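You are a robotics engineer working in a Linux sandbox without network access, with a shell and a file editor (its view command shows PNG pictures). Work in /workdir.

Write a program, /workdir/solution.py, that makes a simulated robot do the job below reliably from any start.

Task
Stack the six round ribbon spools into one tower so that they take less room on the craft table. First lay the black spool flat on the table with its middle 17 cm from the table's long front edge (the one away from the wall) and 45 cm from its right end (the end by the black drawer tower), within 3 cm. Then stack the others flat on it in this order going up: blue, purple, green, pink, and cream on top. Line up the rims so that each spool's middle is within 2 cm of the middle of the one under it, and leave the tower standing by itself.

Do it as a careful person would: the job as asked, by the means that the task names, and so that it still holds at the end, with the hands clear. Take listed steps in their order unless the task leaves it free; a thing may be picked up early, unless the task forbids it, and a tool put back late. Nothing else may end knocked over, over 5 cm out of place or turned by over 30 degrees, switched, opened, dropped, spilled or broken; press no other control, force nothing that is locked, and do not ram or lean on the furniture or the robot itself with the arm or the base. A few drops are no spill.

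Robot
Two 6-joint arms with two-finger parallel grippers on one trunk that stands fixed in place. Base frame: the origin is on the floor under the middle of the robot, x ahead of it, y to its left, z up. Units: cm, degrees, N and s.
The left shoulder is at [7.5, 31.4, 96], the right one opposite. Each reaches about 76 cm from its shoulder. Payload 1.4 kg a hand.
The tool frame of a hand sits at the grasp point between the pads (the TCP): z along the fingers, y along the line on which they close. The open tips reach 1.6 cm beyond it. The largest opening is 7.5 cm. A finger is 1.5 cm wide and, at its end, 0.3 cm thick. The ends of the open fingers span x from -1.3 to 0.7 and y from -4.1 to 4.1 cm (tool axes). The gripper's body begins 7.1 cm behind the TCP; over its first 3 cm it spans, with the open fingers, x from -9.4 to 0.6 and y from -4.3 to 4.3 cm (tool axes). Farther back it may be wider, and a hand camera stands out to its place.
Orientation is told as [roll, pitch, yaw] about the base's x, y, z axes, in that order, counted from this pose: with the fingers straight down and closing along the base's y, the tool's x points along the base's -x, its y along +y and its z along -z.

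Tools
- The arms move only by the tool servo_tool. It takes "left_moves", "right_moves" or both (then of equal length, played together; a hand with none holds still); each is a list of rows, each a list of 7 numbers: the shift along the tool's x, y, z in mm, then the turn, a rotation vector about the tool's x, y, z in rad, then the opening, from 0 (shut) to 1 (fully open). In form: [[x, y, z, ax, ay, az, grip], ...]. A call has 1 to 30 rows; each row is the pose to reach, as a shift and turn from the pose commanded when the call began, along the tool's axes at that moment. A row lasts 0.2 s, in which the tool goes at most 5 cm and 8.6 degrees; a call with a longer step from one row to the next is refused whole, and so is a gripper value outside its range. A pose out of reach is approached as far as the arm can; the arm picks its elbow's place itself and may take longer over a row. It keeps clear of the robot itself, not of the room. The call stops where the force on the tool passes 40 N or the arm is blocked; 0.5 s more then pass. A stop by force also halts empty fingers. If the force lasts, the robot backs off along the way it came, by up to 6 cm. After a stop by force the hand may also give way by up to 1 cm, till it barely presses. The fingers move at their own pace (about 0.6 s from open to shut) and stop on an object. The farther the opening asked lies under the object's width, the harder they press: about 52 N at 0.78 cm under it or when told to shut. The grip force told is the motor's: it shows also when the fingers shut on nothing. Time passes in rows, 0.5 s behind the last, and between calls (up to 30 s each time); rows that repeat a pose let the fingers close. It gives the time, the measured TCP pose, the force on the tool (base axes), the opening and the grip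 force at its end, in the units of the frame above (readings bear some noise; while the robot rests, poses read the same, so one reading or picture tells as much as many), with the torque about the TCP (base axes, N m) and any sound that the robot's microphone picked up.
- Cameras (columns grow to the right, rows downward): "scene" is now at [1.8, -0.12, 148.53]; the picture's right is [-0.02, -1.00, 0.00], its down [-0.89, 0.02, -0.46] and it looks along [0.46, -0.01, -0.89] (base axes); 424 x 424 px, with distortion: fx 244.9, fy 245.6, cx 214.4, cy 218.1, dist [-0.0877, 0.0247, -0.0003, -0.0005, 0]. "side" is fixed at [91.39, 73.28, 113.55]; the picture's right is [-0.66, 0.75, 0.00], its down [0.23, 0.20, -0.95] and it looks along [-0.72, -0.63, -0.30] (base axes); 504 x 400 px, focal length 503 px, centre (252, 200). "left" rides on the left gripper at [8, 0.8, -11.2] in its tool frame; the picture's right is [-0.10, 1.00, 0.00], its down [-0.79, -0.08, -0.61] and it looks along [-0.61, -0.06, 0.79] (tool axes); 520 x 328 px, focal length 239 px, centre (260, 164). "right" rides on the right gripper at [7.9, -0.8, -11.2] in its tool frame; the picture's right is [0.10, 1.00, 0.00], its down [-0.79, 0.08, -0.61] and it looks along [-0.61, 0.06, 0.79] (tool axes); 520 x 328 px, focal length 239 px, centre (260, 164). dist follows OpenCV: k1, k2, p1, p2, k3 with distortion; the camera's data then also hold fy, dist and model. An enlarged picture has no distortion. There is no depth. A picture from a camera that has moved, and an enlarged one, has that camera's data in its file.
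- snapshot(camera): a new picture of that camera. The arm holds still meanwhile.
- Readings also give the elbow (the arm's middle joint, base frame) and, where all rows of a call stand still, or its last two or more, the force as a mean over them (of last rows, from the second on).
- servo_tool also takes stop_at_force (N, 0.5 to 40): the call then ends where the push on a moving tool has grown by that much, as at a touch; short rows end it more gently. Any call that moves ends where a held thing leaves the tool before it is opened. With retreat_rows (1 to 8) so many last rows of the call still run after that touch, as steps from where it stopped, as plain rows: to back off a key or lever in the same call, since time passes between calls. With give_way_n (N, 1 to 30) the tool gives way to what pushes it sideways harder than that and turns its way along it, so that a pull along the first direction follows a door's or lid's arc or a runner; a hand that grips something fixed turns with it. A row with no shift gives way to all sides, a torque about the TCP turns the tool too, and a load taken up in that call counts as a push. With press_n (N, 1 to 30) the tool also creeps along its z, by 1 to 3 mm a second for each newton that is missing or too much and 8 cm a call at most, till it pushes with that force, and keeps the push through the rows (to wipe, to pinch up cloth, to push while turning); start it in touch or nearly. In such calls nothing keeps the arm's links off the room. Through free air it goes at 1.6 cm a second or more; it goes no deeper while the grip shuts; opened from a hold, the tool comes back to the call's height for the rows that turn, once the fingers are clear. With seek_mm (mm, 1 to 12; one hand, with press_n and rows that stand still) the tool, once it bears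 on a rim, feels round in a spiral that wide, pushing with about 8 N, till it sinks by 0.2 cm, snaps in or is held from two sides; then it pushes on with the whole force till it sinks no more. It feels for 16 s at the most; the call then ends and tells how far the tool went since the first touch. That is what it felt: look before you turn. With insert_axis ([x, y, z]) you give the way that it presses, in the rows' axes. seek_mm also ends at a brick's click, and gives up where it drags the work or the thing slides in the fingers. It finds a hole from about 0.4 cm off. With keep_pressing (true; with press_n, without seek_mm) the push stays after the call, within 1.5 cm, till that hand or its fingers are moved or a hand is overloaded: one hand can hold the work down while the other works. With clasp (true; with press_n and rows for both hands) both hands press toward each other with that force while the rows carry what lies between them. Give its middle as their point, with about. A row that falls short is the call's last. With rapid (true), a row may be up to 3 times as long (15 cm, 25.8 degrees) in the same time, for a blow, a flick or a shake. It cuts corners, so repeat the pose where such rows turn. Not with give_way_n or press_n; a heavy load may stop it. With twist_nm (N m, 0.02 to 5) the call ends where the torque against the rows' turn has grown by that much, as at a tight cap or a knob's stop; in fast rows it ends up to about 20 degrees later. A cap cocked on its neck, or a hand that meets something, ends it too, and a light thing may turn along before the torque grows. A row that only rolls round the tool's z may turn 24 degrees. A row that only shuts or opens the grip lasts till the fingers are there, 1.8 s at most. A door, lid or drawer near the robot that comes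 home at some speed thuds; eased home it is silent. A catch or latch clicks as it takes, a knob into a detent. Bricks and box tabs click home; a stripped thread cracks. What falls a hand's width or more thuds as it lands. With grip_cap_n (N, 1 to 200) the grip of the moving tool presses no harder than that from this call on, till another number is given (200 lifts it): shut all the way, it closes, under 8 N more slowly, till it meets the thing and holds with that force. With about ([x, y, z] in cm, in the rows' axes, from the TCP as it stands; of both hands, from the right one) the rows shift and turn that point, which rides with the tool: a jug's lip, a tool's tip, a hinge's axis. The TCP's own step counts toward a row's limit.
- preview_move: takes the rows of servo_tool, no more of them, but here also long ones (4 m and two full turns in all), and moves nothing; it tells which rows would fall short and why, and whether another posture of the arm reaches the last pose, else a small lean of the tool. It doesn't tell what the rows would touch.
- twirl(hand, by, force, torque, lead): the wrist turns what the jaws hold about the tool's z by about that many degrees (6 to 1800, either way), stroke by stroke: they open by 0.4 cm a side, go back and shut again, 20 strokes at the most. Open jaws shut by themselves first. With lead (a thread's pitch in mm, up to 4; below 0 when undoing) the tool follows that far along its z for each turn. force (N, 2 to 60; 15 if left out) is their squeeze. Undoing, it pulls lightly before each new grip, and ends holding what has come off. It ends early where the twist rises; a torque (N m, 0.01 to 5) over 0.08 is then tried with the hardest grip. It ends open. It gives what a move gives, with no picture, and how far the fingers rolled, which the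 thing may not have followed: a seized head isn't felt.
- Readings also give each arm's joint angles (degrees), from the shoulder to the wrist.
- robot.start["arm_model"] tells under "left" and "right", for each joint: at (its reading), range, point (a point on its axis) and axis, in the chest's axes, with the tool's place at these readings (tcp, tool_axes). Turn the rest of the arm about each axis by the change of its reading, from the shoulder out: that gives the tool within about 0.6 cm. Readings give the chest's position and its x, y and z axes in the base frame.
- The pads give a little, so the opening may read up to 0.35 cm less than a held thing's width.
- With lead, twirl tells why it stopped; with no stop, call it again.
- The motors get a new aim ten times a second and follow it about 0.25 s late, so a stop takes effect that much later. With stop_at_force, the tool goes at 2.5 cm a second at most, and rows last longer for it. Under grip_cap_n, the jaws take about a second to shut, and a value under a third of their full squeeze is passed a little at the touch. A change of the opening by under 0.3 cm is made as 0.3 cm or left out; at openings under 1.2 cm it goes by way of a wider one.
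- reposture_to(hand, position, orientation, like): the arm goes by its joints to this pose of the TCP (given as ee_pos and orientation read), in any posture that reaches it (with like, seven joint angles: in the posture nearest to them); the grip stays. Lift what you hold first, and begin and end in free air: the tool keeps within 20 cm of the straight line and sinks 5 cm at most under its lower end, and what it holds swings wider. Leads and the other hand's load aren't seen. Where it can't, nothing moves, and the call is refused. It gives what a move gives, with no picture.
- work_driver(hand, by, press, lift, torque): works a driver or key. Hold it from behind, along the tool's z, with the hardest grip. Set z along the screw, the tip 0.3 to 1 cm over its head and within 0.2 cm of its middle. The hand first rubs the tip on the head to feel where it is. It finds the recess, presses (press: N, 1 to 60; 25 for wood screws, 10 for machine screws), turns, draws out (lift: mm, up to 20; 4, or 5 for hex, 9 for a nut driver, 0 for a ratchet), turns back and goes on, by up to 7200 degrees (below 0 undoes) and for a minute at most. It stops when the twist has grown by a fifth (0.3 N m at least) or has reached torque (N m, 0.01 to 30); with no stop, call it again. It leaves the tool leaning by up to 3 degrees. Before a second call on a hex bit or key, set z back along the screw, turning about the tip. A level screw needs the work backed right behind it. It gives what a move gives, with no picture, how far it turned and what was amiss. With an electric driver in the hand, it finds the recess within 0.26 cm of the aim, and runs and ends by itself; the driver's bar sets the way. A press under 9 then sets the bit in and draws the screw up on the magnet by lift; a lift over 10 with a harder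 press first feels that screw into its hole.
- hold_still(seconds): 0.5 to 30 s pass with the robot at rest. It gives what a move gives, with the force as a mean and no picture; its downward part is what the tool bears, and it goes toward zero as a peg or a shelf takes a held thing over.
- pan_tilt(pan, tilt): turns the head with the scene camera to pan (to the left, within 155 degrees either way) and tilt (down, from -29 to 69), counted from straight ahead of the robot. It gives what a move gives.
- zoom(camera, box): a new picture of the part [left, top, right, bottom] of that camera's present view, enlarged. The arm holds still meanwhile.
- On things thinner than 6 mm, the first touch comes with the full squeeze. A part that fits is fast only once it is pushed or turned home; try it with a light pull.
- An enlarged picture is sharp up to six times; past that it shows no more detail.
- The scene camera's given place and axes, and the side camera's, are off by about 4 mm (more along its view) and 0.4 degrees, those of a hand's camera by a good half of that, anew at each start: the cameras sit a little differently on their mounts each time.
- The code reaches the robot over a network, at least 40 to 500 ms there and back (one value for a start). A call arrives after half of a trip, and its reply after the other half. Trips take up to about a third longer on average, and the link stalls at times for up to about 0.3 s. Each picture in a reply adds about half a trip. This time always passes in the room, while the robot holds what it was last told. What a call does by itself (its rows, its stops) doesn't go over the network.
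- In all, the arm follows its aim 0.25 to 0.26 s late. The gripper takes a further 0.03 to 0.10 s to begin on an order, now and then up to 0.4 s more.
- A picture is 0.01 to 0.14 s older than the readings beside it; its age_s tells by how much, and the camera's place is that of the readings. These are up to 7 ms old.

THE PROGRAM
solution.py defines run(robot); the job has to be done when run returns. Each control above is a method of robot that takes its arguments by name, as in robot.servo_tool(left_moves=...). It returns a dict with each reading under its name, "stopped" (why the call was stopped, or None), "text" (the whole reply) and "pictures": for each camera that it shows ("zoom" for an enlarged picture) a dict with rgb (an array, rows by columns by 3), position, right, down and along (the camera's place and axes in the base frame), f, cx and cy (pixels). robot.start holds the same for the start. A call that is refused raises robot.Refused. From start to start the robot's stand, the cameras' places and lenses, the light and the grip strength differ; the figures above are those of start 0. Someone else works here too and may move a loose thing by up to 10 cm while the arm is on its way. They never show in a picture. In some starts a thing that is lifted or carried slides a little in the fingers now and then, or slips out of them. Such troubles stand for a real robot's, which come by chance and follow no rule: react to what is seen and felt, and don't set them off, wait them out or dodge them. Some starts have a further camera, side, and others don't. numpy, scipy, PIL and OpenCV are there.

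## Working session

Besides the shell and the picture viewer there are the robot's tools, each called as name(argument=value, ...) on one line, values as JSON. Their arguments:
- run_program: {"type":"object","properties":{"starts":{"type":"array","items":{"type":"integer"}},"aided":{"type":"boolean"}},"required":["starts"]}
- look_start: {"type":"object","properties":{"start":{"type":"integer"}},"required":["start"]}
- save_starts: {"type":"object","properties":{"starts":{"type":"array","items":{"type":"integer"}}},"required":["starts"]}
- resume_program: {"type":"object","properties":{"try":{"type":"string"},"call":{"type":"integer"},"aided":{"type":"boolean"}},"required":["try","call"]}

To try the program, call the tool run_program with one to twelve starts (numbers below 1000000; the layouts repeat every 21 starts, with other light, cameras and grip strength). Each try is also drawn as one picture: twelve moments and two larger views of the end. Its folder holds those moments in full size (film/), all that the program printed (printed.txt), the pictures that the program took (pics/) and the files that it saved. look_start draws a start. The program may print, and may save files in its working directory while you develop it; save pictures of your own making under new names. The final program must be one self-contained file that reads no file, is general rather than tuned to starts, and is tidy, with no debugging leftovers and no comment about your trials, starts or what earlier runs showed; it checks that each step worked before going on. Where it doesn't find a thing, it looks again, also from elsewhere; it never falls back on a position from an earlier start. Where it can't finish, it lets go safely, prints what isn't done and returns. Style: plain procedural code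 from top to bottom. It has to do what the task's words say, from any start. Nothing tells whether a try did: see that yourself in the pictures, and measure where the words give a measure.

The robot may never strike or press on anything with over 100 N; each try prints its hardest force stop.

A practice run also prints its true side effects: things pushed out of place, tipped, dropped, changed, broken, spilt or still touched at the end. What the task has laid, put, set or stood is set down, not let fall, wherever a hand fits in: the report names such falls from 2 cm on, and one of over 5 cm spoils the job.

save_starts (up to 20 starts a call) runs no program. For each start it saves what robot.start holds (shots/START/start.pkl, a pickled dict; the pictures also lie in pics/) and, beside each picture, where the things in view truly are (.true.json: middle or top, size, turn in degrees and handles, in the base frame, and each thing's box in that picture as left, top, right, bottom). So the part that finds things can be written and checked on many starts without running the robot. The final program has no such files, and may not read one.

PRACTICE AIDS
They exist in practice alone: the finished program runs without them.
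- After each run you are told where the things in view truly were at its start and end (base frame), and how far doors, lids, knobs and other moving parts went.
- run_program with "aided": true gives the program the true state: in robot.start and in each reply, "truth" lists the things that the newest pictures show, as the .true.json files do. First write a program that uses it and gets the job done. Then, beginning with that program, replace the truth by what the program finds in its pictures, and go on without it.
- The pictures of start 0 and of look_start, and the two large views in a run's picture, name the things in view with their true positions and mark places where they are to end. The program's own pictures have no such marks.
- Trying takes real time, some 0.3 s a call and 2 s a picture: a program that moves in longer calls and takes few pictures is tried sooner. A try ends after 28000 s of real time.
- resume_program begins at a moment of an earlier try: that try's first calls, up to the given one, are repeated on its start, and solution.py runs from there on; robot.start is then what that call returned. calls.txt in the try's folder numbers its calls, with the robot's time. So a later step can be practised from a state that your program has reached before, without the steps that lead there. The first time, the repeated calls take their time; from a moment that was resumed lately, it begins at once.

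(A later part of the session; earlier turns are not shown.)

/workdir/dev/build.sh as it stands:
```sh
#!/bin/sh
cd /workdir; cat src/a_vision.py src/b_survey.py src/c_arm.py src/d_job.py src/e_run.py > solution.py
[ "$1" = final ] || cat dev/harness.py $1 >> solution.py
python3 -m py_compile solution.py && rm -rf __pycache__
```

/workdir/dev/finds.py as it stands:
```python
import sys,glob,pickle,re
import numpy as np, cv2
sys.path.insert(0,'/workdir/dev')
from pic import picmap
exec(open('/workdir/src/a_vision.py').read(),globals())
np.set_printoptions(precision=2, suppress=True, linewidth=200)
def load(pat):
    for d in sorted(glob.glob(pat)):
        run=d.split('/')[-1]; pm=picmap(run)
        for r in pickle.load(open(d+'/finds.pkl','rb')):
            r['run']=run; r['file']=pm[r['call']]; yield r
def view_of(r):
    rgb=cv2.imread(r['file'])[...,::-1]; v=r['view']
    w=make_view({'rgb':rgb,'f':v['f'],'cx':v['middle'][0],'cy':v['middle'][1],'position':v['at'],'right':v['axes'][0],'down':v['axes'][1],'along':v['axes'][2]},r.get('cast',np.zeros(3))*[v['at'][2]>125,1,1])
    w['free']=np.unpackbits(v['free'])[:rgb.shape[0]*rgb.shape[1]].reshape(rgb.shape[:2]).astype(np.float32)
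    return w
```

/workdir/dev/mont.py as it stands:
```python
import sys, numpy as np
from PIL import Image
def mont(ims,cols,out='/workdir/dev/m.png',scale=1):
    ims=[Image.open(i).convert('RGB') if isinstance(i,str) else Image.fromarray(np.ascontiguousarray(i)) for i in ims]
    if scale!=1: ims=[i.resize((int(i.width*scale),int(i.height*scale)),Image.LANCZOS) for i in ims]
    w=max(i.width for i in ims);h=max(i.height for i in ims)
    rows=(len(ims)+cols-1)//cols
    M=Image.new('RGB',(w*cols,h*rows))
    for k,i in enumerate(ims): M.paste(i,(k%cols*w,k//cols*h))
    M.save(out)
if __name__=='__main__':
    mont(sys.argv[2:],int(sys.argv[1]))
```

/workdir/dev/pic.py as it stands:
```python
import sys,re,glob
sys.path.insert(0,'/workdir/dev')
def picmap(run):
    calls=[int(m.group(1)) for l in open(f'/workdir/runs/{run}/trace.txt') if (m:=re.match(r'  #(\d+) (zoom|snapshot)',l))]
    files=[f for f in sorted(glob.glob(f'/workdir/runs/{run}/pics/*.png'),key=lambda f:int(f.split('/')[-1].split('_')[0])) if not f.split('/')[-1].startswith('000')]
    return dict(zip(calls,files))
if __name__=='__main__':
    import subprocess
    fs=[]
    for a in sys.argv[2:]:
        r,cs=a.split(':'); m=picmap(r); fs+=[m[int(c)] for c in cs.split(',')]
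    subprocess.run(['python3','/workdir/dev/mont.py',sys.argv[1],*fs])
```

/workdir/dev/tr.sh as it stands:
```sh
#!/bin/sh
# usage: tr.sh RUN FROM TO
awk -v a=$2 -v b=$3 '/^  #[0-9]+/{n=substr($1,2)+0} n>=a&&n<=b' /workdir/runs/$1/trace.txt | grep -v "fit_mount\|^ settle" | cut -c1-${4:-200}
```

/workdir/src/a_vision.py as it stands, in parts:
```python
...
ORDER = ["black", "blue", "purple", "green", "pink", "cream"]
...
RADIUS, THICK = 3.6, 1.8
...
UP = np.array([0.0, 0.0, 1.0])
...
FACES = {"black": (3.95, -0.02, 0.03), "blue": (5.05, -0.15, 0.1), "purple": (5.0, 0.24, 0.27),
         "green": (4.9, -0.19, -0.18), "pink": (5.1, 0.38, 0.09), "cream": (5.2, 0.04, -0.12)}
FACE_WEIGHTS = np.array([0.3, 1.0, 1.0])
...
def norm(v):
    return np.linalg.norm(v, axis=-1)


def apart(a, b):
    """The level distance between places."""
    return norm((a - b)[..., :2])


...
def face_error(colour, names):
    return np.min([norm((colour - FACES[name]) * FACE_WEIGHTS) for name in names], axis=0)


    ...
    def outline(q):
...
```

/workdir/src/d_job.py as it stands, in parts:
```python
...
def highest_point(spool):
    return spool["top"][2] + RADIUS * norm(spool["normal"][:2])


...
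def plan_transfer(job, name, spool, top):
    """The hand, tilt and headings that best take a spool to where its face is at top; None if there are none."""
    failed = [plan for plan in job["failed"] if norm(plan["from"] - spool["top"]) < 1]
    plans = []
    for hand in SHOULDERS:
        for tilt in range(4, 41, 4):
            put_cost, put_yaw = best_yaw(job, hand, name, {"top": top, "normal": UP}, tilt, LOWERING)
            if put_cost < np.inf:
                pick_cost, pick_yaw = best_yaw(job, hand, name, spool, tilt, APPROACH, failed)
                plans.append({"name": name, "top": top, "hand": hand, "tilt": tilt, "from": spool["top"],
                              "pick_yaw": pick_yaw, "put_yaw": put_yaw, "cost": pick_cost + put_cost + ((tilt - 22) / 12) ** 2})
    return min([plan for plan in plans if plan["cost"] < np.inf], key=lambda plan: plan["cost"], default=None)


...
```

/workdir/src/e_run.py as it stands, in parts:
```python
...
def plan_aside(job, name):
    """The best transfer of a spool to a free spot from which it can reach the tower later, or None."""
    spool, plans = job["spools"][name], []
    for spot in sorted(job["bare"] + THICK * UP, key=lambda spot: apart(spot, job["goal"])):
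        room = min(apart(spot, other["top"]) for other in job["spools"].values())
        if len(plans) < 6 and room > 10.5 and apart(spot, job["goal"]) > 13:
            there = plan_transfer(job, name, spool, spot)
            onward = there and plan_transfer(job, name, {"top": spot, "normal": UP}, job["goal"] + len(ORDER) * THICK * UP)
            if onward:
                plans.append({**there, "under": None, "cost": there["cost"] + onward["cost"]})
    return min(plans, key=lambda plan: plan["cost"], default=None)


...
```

View /workdir/runs/016_start56/film.png

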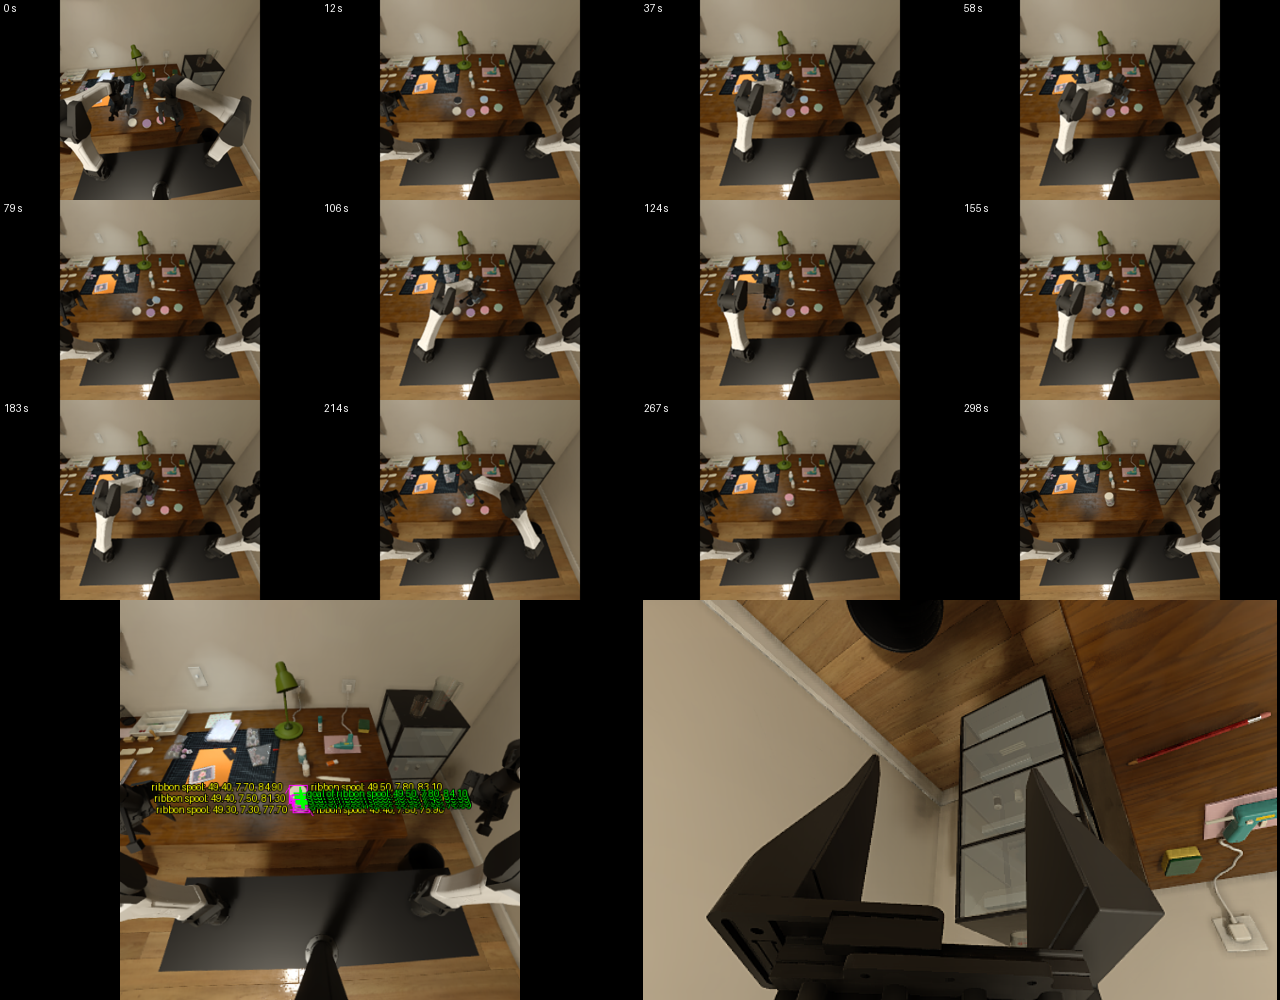

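```bash
cd /workdir && dev/tr.sh 016_start62 94 111 210 2>&1 | head -50; echo ------; dev/tr.sh 016_start55 12 21 210 | head -24; echo ------; dev/tr.sh 016_start57 61 70 210 | head -22;  echo ------; dev/tr.sh 016_start63 37 46 210 | head -22
```

```text
  #94 zoom {'camera': 'left', 'box': [130, 45, 390, 209]}
 sight_spool() = <top [ 42.5  -17.69  77.65] lean 0.1 q 0.94 tool [-2.48  0.01  2.14] n [-0.59  0.   -0.81]>
 learn_skew() = None [0.04 2.28 0.08]
  #95 147.3 l n=3 last=[-2.19  0.04  1.86] g=1.0 pos=[42.34, -17.54, 77.95] ori=[-0.2, -38.7, -51.0] F=[-7.9, 11.0, 1.0] w=7.5 gf=0.0 q4=65.9  
  #96 zoom {'camera': 'left', 'box': [130, 45, 390, 209]}
 sight_spool() = <top [ 42.59 -17.63  77.71] lean 0.2 q 0.99 tool [-0.02  0.08  0.38] n [-0.59  0.   -0.8 ]>
 learn_skew() = None [0.04 2.28 0.13]
  #97 149.4 l n=2 last=[0. 0. 0.] g=0.0 pos=[42.42, -17.49, 77.98] ori=[-0.2, -38.7, -51.0] F=[-3.4, 5.6, 1.2] w=7.1 gf=23.5 q4=65.9  
<pick = <top [ 42.59 -17.63  77.71] lean 0.1 q 0.99 tool [-0.02  0.08  0.38] n [-0.59  0.   -0.8 ]>
>put({name:green, top:[49.89  8.13 82.93], hand:left, tilt:36, from:[ 43.28 -16.67  77.53], pick_yaw:-51.38, put_yaw:-26.49, cost:4.62, under:purple}, <top [ 42.59 -17.63  77.71] lean 0.1 q 0.99 tool [-0.02  0.
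  #98 150.7 l n=3 last=[-1.88 -0.01 -2.34] g=0.0 pos=[41.94, -16.87, 78.66] ori=[-0.1, -36.1, -51.1] F=[0.2, 0.0, -3.4] w=7.1 gf=23.5 q4=64.4  
  #99 152.1 l n=3 last=[-2.   -0.02 -1.41] g=0.0 pos=[42.5, -17.68, 81.43] ori=[0.0, -39.0, -51.1] F=[5.2, -5.6, -2.4] w=7.1 gf=24.2 q4=63.4  
  #100 156.4 l n=18 last=[  7.96  20.65 -14.52] g=0.0 pos=[49.0, 6.97, 87.87] ori=[-0.3, -39.1, -25.9] F=[3.7, -1.9, -1.1] w=7.1 gf=23.9 q4=100.8  
  #101 157.5 l n=1 last=[0.23 0.19 0.03] g=0.0 pos=[49.0, 7.07, 87.84] ori=[-0.5, -39.0, -26.2] F=[2.8, -2.0, -1.5] w=7.1 gf=23.6 q4=100.8  
  #102 zoom {'camera': 'left', 'box': [100, 0, 420, 202]}
 sight_spool() = None
<put = False
  #103 159.7 l n=4 last=[-1.89 -0.02 -2.33] g=0.0 pos=[48.77, 7.26, 90.37] ori=[-0.5, -38.6, -26.2] F=[-1.0, -0.9, -5.1] w=7.1 gf=24.0 q4=97.9  
  #104 164.5 l n=20 last=[  2.4  -24.91  11.6 ] g=0.0 pos=[43.03, -17.7, 81.99] ori=[0.4, -40.1, -51.2] F=[-0.4, -0.1, 3.0] w=7.1 gf=23.5 q4=63.6  
  #105 166.2 l n=5 last=[ 3.   -0.36  2.71] g=0.0 pos=[42.65, -17.52, 78.02] ori=[0.1, -39.5, -51.2] F=[0.6, -1.6, 2.8] w=7.1 gf=23.7 q4=66.6  
  #106 167.6 l n=2 last=[0. 0. 0.] g=1.0 pos=[42.57, -17.51, 77.9] ori=[-0.2, -39.3, -51.2] F=[-1.7, 3.3, 1.0] w=7.5 gf=0.0 q4=66.6  
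  #107 169.2 l n=4 last=[-0.16  0.   -4.  ] g=1.0 pos=[40.84, -15.35, 79.66] ori=[-0.1, -37.8, -51.2] F=[6.6, -7.3, -2.9] w=7.5 gf=0.0 q4=75.8  
  #108 174.0 l n=20 last=[ 31.17  29.13 -49.97] g=1.0 pos=[28.97, 45.88, 100.01] ori=[-0.6, -17.5, 34.8] F=[-3.2, -4.4, -3.9] w=7.5 gf=0.0 q4=104.3  
>survey()
  #109 zoom {'camera': 'scene', 'box': [93, 104, 327, 337]}
 find_flat_spools() = {cream:<top [41.14 19.41 77.64] lean 0.1 q 0.94>, green:<top [ 43.41 -16.58  77.74] lean 1.2 q 0.90>, pink:<top [41.16 -4.63 77.66] lean 0.1 q 0.90>, purple:<top [49.83  8.1  81.18] lean 0
  #110 zoom {'camera': 'scene', 'box': [220, 193, 282, 255]}
 close_look() = <top [ 43.52 -16.62  77.63] lean 0.1 q 0.96>
<survey None {green:<top [ 43.58 -16.65  77.53] lean 0.0>, purple:<top [49.89  8.13 81.13] lean 0.0>, blue:<top [49.91  7.9  79.33] lean 0.0>, black:<top [49.86  7.81 77.53] lean 0.0>, pink:<top [41.26 -4.61 77
 next_step() = {name:green, top:[49.89  8.13 82.93], hand:right, tilt:36, from:[ 43.58 -16.65  77.53], pick_yaw:19.56, put_yaw:40.99, cost:4.62, under:purple}
>pick({name:green, top:[49.89  8.13 82.93], hand:right, tilt:36, from:[ 43.58 -16.65  77.53], pick_yaw:19.56, put_yaw:40.99, cost:4.62, under:purple})
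  #111 180.1 r n=13 last=[12.53 26.92 12.38] g=1.0 pos=[37.38, -18.76, 85.13] ori=[0.7, -36.7, 18.9] F=[0.3, -0.1, 2.5] w=7.5 gf=0.0 q4=140.3  
------
  #12 zoom {'camera': 'scene', 'box': [94, 105, 327, 338]}
 find_flat_spools() = {black:<top [47.14 19.73 76.77] lean 0.5 q 0.94>, cream:<top [36.06 19.69 76.94] lean 0.8 q 0.91>, blue:<top [47.05 -4.3  76.86] lean 0.6 q 0.89>, green:<top [ 38.01 -16.27  76.87] lean 0.
<survey None {black:<top [47.22 19.77 76.74] lean 0.0>, blue:<top [47.14 -4.31 76.74] lean 0.0>, purple:<top [34.16  7.74 76.74] lean 0.0>, green:<top [ 38.09 -16.31  76.74] lean 0.0>, pink:<top [36.13 -4.3  76
 next_step() = {name:black, top:[44.56  8.09 76.74], hand:left, tilt:24, from:[47.22 19.77 76.74], pick_yaw:-13.94, put_yaw:-29.61, cost:3.42, under:None}
>pick({name:black, top:[44.56  8.09 76.74], hand:left, tilt:24, from:[47.22 19.77 76.74], pick_yaw:-13.94, put_yaw:-29.61, cost:3.42, under:None})
  #13 21.4 l n=13 last=[  8.85 -26.78  13.97] g=1.0 pos=[40.55, 21.45, 84.78] ori=[-0.3, -24.5, -13.4] F=[0.8, 0.4, 2.1] w=7.49 gf=0.1 q4=121.9  
  #14 zoom {'camera': 'left', 'box': [100, 0, 420, 202]}
 sight_spool() = <top [47.28 18.37 77.35] lean 2.8 q 0.96 tool [-3.55 -1.38  9.81] n [-0.38  0.02 -0.93]>
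 learn_skew() = None [-1.38  2.18  0.62]
  #15 23.5 l n=6 last=[-0.68 -1.16  5.74] g=1.0 pos=[42.74, 19.72, 79.37] ori=[-1.4, -25.7, -13.7] F=[-3.8, 2.1, 0.6] w=7.49 gf=0.0 q4=121.5  
  #16 24.3 l n=1 last=[-0.63 -0.02 -0.23] g=1.0 pos=[43.37, 19.61, 79.79] ori=[-1.6, -26.5, -13.2] F=[0.3, 0.1, 0.0] w=7.49 gf=0.1 q4=120.4  
  #17 zoom {'camera': 'left', 'box': [130, 45, 390, 209]}
 sight_spool() = None
<pick = None
  #18 25.9 l n=4 last=[-0.15 -0.1  -4.  ] g=1.0 pos=[42.07, 19.79, 83.18] ori=[-1.7, -26.6, -13.1] F=[3.4, -1.0, -1.9] w=7.49 gf=0.0 q4=121.2  
  #19 28.6 l n=11 last=[  9.16  21.86 -24.06] g=1.0 pos=[28.64, 46.23, 100.03] ori=[-1.7, -16.9, 35.6] F=[-3.4, -2.7, -3.5] w=7.49 gf=0.1 q4=103.7  
>survey()
  #20 zoom {'camera': 'scene', 'box': [94, 105, 327, 338]}
 find_flat_spools() = {cream:<top [36.06 19.69 76.93] lean 0.8 q 0.90>, blue:<top [47.05 -4.29 76.86] lean 0.6 q 0.88>, green:<top [ 38.01 -16.26  76.86] lean 0.5 q 0.88>, pink:<top [36.06 -4.29 76.8 ] lean 0.3
  #21 zoom {'camera': 'scene', 'box': [150, 198, 212, 261]}
 close_look() = <top [42.66 12.18 76.58] lean 1.2 q 0.85>
<survey None {black:<top [42.57 12.15 76.74] lean 0.0>, blue:<top [47.14 -4.31 76.74] lean 0.0>, purple:<top [34.16  7.74 76.74] lean 0.0>, green:<top [ 38.09 -16.31  76.74] lean 0.0>, pink:<top [36.13 -4.3  76
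 next_step() = {name:black, top:[44.56  8.09 76.74], hand:right, tilt:28, from:[42.57 12.15 76.74], pick_yaw:49.06, put_yaw:44.64, cost:3.62, under:None}
>pick({name:black, top:[44.56  8.09 76.74], hand:right, tilt:28, from:[42.57 12.15 76.74], pick_yaw:49.06, put_yaw:44.64, cost:3.62, under:None})
------
  #61 zoom {'camera': 'scene', 'box': [151, 187, 225, 261]}
 close_look() = <top [44.36  7.79 78.28] lean 0.6 q 0.95>
<survey None {blue:<top [44.39  7.8  78.23] lean 0.0>, black:<top [44.29  7.79 76.43] lean 0.0>, purple:<top [33.79  7.18 76.43] lean 0.0>, green:<top [ 37.78 -16.79  76.43] lean 0.0>, pink:<top [35.79 -4.81 76
 next_step() = {name:purple, top:[44.39  7.8  80.03], hand:left, tilt:24, from:[33.79  7.18 76.43], pick_yaw:-39.39, put_yaw:-30.04, cost:3.42, under:blue}
>pick({name:purple, top:[44.39  7.8  80.03], hand:left, tilt:24, from:[33.79  7.18 76.43], pick_yaw:-39.39, put_yaw:-30.04, cost:3.42, under:blue})
  #62 84.7 l n=16 last=[ 23.22 -28.35  11.8 ] g=1.0 pos=[28.29, 11.22, 84.34] ori=[-1.5, -23.7, -40.5] F=[0.9, -0.1, 2.3] w=7.5 gf=0.2 q4=136.7  
  #63 zoom {'camera': 'left', 'box': [100, 0, 420, 202]}
 sight_spool() = <top [34.07  7.44 76.85] lean 0.1 q 0.98 tool [-3.1   0.83  9.69] n [-0.42 -0.01 -0.91]>
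 learn_skew() = None [-1.51 -1.02 -1.19]
  #64 86.9 l n=6 last=[-0.75  0.94  5.42] g=1.0 pos=[30.6, 10.28, 79.24] ori=[-0.9, -22.5, -40.8] F=[-2.5, 1.4, 2.5] w=7.5 gf=0.0 q4=134.7  
  #65 87.7 l n=1 last=[-0.63  0.02 -0.19] g=1.0 pos=[31.22, 9.87, 79.65] ori=[-0.8, -23.1, -40.8] F=[-3.6, 1.3, 0.2] w=7.5 gf=0.1 q4=133.3  
  #66 zoom {'camera': 'left', 'box': [130, 45, 390, 209]}
 sight_spool() = None
<pick = None
  #67 89.3 l n=4 last=[ 0.07 -0.11 -4.  ] g=1.0 pos=[30.12, 10.81, 83.15] ori=[-0.8, -22.9, -40.8] F=[1.3, -2.1, -0.9] w=7.5 gf=0.1 q4=133.4  
  #68 92.9 l n=15 last=[ 15.41  25.56 -25.16] g=1.0 pos=[28.89, 45.91, 99.95] ori=[-1.5, -14.6, 33.3] F=[-1.6, -1.3, -0.9] w=7.5 gf=0.1 q4=101.7  
>survey()
  #69 zoom {'camera': 'scene', 'box': [77, 90, 342, 355]}
 find_flat_spools() = {cream:<top [35.74 19.15 76.54] lean 1.1 q 0.90>, pink:<top [35.74 -4.83 76.49] lean 0.1 q 0.88>, green:<top [ 37.66 -16.75  76.56] lean 0.7 q 0.86>, purple:<top [32.86  2.77 76.48] lean 0
  #70 zoom {'camera': 'scene', 'box': [164, 218, 240, 293]}
 close_look() = <top [32.87  2.78 76.51] lean 0.3 q 0.97>
<survey None {purple:<top [32.91  2.79 76.43] lean 0.0>, blue:<top [44.39  7.8  78.23] lean 0.0>, black:<top [44.29  7.79 76.43] lean 0.0>, green:<top [ 37.78 -16.79  76.43] lean 0.0>, pink:<top [35.79 -4.81 76
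------
  #37 zoom {'camera': 'scene', 'box': [160, 186, 213, 239]}
 close_look() = <top [51.44 11.87 76.7 ] lean 0.7 q 0.96>
<survey None {black:<top [51.42 11.86 76.73] lean 0.0>, blue:<top [52.59 -0.2  76.73] lean 0.0>, purple:<top [39.44 11.79 76.73] lean 0.0>, green:<top [ 43.6  -12.25  76.73] lean 0.0>, pink:<top [41.5  -0.22 76
 next_step() = {name:blue, top:[51.42 11.86 78.53], hand:left, tilt:24, from:[52.59 -0.2  76.73], pick_yaw:-32.95, put_yaw:-21.77, cost:3.52, under:black}
>pick({name:blue, top:[51.42 11.86 78.53], hand:left, tilt:24, from:[52.59 -0.2  76.73], pick_yaw:-32.95, put_yaw:-21.77, cost:3.52, under:black})
  #38 59.9 l n=19 last=[ 14.32 -45.17  11.79] g=1.0 pos=[46.96, 3.42, 84.78] ori=[1.2, -25.2, -31.5] F=[1.8, -0.4, 1.3] w=7.51 gf=0.0 q4=83.2  
  #39 zoom {'camera': 'left', 'box': [100, 0, 420, 202]}
 sight_spool() = <top [51.89 -0.77 77.27] lean 1.2 q 0.98 tool [-2.72 -0.84  9.45] n [-0.4   0.01 -0.92]>
 learn_skew() = None [1.7  0.72 1.09]
  #40 62.3 l n=6 last=[-0.1  -0.98  5.3 ] g=1.0 pos=[48.06, 1.82, 79.71] ori=[0.9, -24.6, -32.1] F=[-6.0, 3.0, 0.6] w=7.51 gf=0.1 q4=79.9  
  #41 63.2 l n=1 last=[-0.65 -0.08 -0.03] g=1.0 pos=[48.56, 1.44, 79.99] ori=[0.4, -25.9, -31.8] F=[-1.4, 0.9, 1.0] w=7.51 gf=0.1 q4=79.4  
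  #42 zoom {'camera': 'left', 'box': [130, 45, 390, 209]}
 sight_spool() = None
<pick = None
  #43 65.0 l n=4 last=[-0.05  0.12 -4.  ] g=1.0 pos=[47.47, 2.27, 82.82] ori=[0.5, -25.8, -31.8] F=[1.8, -1.4, -0.5] w=7.51 gf=0.0 q4=82.3  
  #44 68.9 l n=16 last=[ 27.4   27.71 -32.09] g=1.0 pos=[28.86, 45.9, 100.16] ori=[1.4, -16.0, 36.5] F=[-1.8, -2.7, -1.9] w=7.51 gf=0.0 q4=102.6  
>survey()
  #45 zoom {'camera': 'scene', 'box': [107, 117, 315, 325]}
 find_flat_spools() = {cream:<top [41.4  23.8  76.71] lean 0.6 q 0.95>, pink:<top [41.45 -0.24 76.82] lean 0.1 q 0.92>, black:<top [51.32 11.79 76.8 ] lean 0.6 q 0.91>, purple:<top [39.37 11.76 76.76] lean 1.7 
  #46 zoom {'camera': 'scene', 'box': [205, 185, 258, 238]}
 close_look() = <top [ 51.03 -10.05  76.85] lean 0.4 q 0.90>
<survey None {blue:<top [ 51.11 -10.06  76.73] lean 0.0>, black:<top [51.42 11.86 76.73] lean 0.0>, purple:<top [39.44 11.79 76.73] lean 0.0>, green:<top [ 43.6  -12.25  76.73] lean 0.0>, pink:<top [41.5  -0.22
```

```bash
cd /workdir && python3 dev/pic.py 2 016_start62:96,102 && cd dev && cat t6.py
```

```text
from finds import *
import subprocess
run=sys.argv[1]; calls=[int(c) for c in sys.argv[2].split(',')]; fs=[]; done=set()
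for r in load('/workdir/runs/'+run):
    names,places,normals=r['args'][:3]
    if r['call'] in calls and (r['call'] not in done or len(sys.argv)>3):
        done.add(r['call'])
        v=view_of(r); print(r['call'],names,places.mean(0),r['args'][3:],r['kw'])
        im=cv2.imread(r['file']); im=cv2.resize(im,None,fx=1.5,fy=1.5)
        cs,_=cv2.findContours(cv2.resize((v['free']<0.5).astype(np.uint8),None,fx=1.5,fy=1.5),cv2.RETR_LIST,cv2.CHAIN_APPROX_NONE); cv2.drawContours(im,cs,-1,(0,0,255),1)
        F=[fit_spool(v,*g,tip=(r['args'][3:] or [8])[0]) for g in [(places.mean(0),normals[0])]+guess_spools(v,names,places,normals[:1],4,0.9)]
        f=max(F,key=lambda f:f['quality'])
        print(f"   {f['top']} {lean(f['normal']):.1f} q {f['quality']:.2f} {f['colour']}",np.array([face_error(f['colour'],[n]) for n in ORDER]))
        for k in (0,1):
          for p in project(v,f['top']-k*THICK*f['normal']+RADIUS*ring(f['normal'],72)): cv2.circle(im,tuple((1.5*p).astype(int)),1,(0,255,255*k),-1)
        fs.append(f'/tmp/d{len(fs)}.png'); cv2.imwrite(fs[-1],im)
subprocess.run(['python3','/workdir/dev/mont.py','2',*fs])
```

View /workdir/dev/m.png

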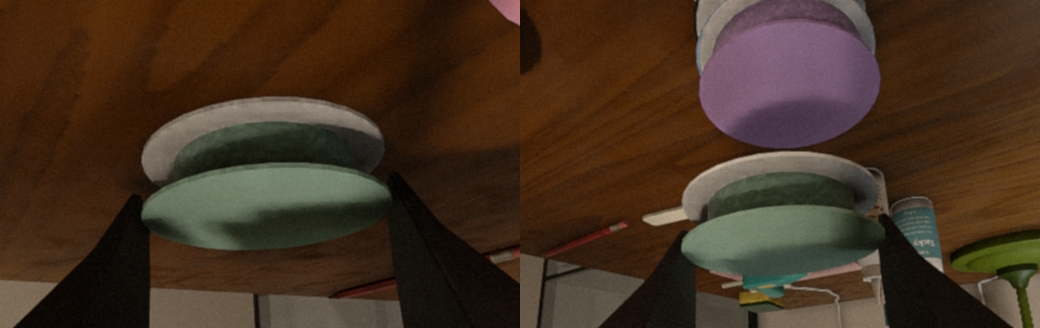

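```bash
cd /workdir/dev && python3 t6.py 016_start62 96,102 && cat finds.py && ls
```

```text
96 ['green'] [ 42.51 -17.69  77.65] (8.0,) {'doubt': 0.25}
   [ 42.7  -17.87  77.56] 1.5 q 0.75 [ 4.54 -0.14 -0.23] [0.34 0.36 0.64 0.13 0.63 0.29]
102 ['green'] [49.26  7.05 87.54] (8.0,) {'doubt': 0.25}
   [49.17  7.   87.63] 3.5 q 0.59 [ 4.54 -0.18 -0.17] [0.31 0.31 0.62 0.11 0.64 0.3 ]
import sys,glob,pickle,re
import numpy as np, cv2
sys.path.insert(0,'/workdir/dev')
from pic import picmap
exec(open('/workdir/src/a_vision.py').read(),globals())
np.set_printoptions(precision=2, suppress=True, linewidth=200)
def load(pat):
    for d in sorted(glob.glob(pat)):
        run=d.split('/')[-1]; pm=picmap(run)
        for r in pickle.load(open(d+'/finds.pkl','rb')):
            r['run']=run; r['file']=pm[r['call']]; yield r
def view_of(r):
    rgb=cv2.imread(r['file'])[...,::-1]; v=r['view']
    w=make_view({'rgb':rgb,'f':v['f'],'cx':v['middle'][0],'cy':v['middle'][1],'position':v['at'],'right':v['axes'][0],'down':v['axes'][1],'along':v['axes'][2]},r.get('cast',np.zeros(3))*[v['at'][2]>125,1,1])
    w['free']=np.unpackbits(v['free'])[:rgb.shape[0]*rgb.shape[1]].reshape(rgb.shape[:2]).astype(np.float32)
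    return w
an1.py
an2.py
an3.py
an4.py
an5.py
an6.py
an7.py
base.py
build.sh
check.py
d_job_proto.py
exp1.py
exp2.py
exp3.py
finds.py
fuzz.py
goal.py
harness.py
m.png
m2.png
mont.py
pic.py
solution_old_harness.py
src_v1
sum.py
summ.py
t1.py
t2.py
t3.py
t4.py
t5.py
t6.py
t7.py
t8.py
t9.py
tr.sh
```

View /workdir/dev/m.png

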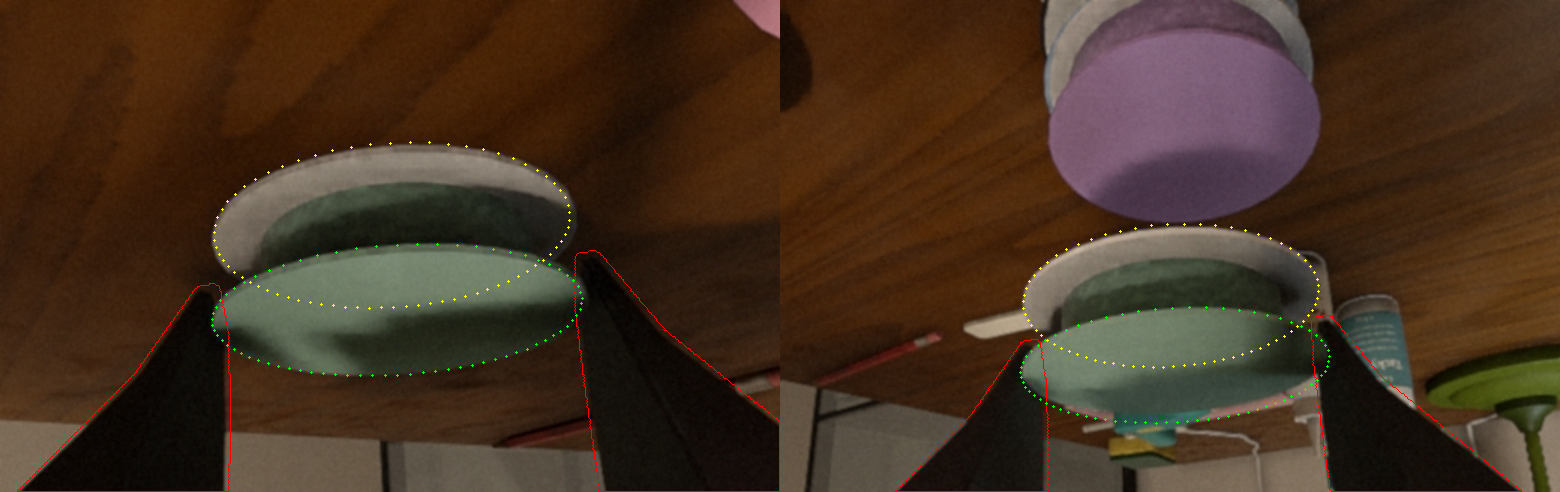

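```bash
cd /workdir && dev/build.sh final && awk 'length>120{print FILENAME": "FNR": "length": "$0}' src/*.py; python3 -m pyflakes solution.py 2>&1 | head; python3 - <<'E'
import ast,re,collections
s=open('/workdir/solution.py').read(); t=ast.parse(s)
names=[n.name for n in t.body if isinstance(n,ast.FunctionDef)]+[x.id for n in t.body if isinstance(n,ast.Assign) for tg in n.targets for x in ast.walk(tg) if isinstance(x,ast.Name)]
use=collections.Counter(n.id for n in ast.walk(t) if isinstance(n,ast.Name) and isinstance(n.ctx,ast.Load))
print('unused:',[n for n in names if not use[n]])
for f in [n for n in ast.walk(t) if isinstance(n,ast.FunctionDef)]:
    loads={n.id for n in ast.walk(f) if isinstance(n,ast.Name) and isinstance(n.ctx,ast.Load)}
    st={n.id for n in ast.walk(f) if isinstance(n,ast.Name) and isinstance(n.ctx,ast.Store)}|{a.arg for a in f.args.args}
    if st-loads-{'_'}: print(f.name,st-loads-{'_'})
print(len(s.splitlines()), re.findall(r'open\(|truth|pickle|print\(.*',s))
E
```

```text
src/a_vision.py: 75: 123:     return {"rgb": rgb, "colour": colour - np.float32(cast), "free": np.ones(rgb.shape[:2], np.float32), "f": picture["f"],
src/a_vision.py: 127: 122:         slopes = np.array([((outline(q + step)[0] - pixels) * normals).sum(1) for step in np.diag(spread) * 0.01]).T * 100
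src/a_vision.py: 154: 124:     rim = np.minimum(norm(outside - inside) / 0.35, 1) - np.minimum(norm((inside - face[:, None]) * FACE_WEIGHTS) / 0.25, 1)
src/b_survey.py: 20: 124:     errors = np.array([[face_error(fit["colour"], [name]) + 0.3 * (1 - fit["quality"]) for name in ORDER] for fit in found])
src/c_arm.py: 160: 122:         view["at"] = view["at"] + np.median([shift for shift, quality in state["mounts"] if quality > best - 0.1], axis=0)
src/d_job.py: 37: 126:             gaps = np.minimum(gaps, np.maximum(apart(middles, spool["top"]) - RADIUS, middles[..., 2] - highest_point(spool)))
src/d_job.py: 48: 121:             hidden |= apart(cameras + rays * (upper["top"][2] - cameras[..., 2:]) / rays[..., 2:], upper["top"]) < RADIUS
src/d_job.py: 80: 128:                               "pick_yaw": pick_yaw, "put_yaw": put_yaw, "cost": pick_cost + put_cost + ((tilt - 22) / 12) ** 2})
src/e_run.py: 49: 123:             job["cast"] = job["cast"] + np.median([spool["colour"] - FACES[name] for name, spool in rough.items()], axis=0)
src/e_run.py: 131: 123:             onward = there and plan_transfer(job, name, {"top": spot, "normal": UP}, job["goal"] + len(ORDER) * THICK * UP)
python3.13: No module named pyflakes
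unused: ['run']
898 ['print("Nothing is stacked: the spools or the table\'s edges were not found.")', 'print("The tower stands.")', 'print("Not stacked:", ", ".join(left_over))']
```

```bash
cd /workdir && cp -r src dev/src_v2 && python3 - <<'E'
def sub(f,a,b):
    p='/workdir/src/'+f; s=open(p).read(); assert s.count(a)==1,(f,a); open(p,'w').write(s.replace(a,b))
sub('a_vision.py','''    return {"rgb": rgb, "colour": colour - np.float32(cast), "free": np.ones(rgb.shape[:2], np.float32), "f": picture["f"],
            "middle": np.array([picture["cx"], picture["cy"]]), "at": np.array(picture["position"], float),
''','''    return {"rgb": rgb, "colour": colour - np.float32(cast), "free": np.ones(rgb.shape[:2], np.float32),
            "f": picture["f"], "middle": np.array([picture["cx"], picture["cy"]]),
            "at": np.array(picture["position"], float),
''')
sub('a_vision.py','''        slopes = np.array([((outline(q + step)[0] - pixels) * normals).sum(1) for step in np.diag(spread) * 0.01]).T * 100
''','''        nudged = np.array([outline(q + nudge)[0] for nudge in np.diag(spread) * 0.01])
        slopes = ((nudged - pixels) * normals).sum(2).T * 100
''')
sub('a_vision.py','''    rim = np.minimum(norm(outside - inside) / 0.35, 1) - np.minimum(norm((inside - face[:, None]) * FACE_WEIGHTS) / 0.25, 1)
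''','''    unlike_face = norm((inside - face[:, None]) * FACE_WEIGHTS)
    rim = np.minimum(norm(outside - inside) / 0.35, 1) - np.minimum(unlike_face / 0.25, 1)
''')
sub('b_survey.py','''    errors = np.array([[face_error(fit["colour"], [name]) + 0.3 * (1 - fit["quality"]) for name in ORDER] for fit in found])
''','''    errors = np.array([[face_error(fit["colour"], [name]) + 0.3 * (1 - fit["quality"]) for name in ORDER]
                       for fit in found])
''')
sub('c_arm.py','''        view["at"] = view["at"] + np.median([shift for shift, quality in state["mounts"] if quality > best - 0.1], axis=0)
''','''        shifts = [shift for shift, quality in state["mounts"] if quality > best - 0.1]
        view["at"] = view["at"] + np.median(shifts, axis=0)
''')
sub('d_job.py','''            gaps = np.minimum(gaps, np.maximum(apart(middles, spool["top"]) - RADIUS, middles[..., 2] - highest_point(spool)))
''','''            beside, over = apart(middles, spool["top"]) - RADIUS, middles[..., 2] - highest_point(spool)
            gaps = np.minimum(gaps, np.maximum(beside, over))
''')
sub('d_job.py','''            hidden |= apart(cameras + rays * (upper["top"][2] - cameras[..., 2:]) / rays[..., 2:], upper["top"]) < RADIUS
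''','''            crossings = cameras + rays * (upper["top"][2] - cameras[..., 2:]) / rays[..., 2:]
            hidden |= apart(crossings, upper["top"]) < RADIUS
''')
sub('d_job.py','''                plans.append({"name": name, "top": top, "hand": hand, "tilt": tilt, "from": spool["top"],
                              "pick_yaw": pick_yaw, "put_yaw": put_yaw, "cost": pick_cost + put_cost + ((tilt - 22) / 12) ** 2})
''','''                cost = pick_cost + put_cost + ((tilt - 22) / 12) ** 2
                plans.append({"name": name, "top": top, "hand": hand, "tilt": tilt, "from": spool["top"],
                              "pick_yaw": pick_yaw, "put_yaw": put_yaw, "cost": cost})
''')
sub('e_run.py','''            job["cast"] = job["cast"] + np.median([spool["colour"] - FACES[name] for name, spool in rough.items()], axis=0)
''','''            tints = [spool["colour"] - FACES[name] for name, spool in rough.items()]
            job["cast"] = job["cast"] + np.median(tints, axis=0)
''')
sub('e_run.py','''    spool, plans = job["spools"][name], []
''','''    spool, plans = job["spools"][name], []
    summit = job["goal"] + len(ORDER) * THICK * UP
''')
sub('e_run.py','''{"top": spot, "normal": UP}, job["goal"] + len(ORDER) * THICK * UP)''','''{"top": spot, "normal": UP}, summit)''')
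E
dev/build.sh final; awk 'length>120{print FILENAME": "FNR": "length}' solution.py; wc -l solution.py; tail -5 solution.py; md5sum solution.py
```

```text
908 solution.py
        plan = next_step(job, tops)
        if not plan or transfers == MOST_TRANSFERS:
            break
        transfer(job, plan)
    print("Not stacked:", ", ".join(left_over))
eeab41a0ac3a3b11f62780a95e5bc454  solution.py
```

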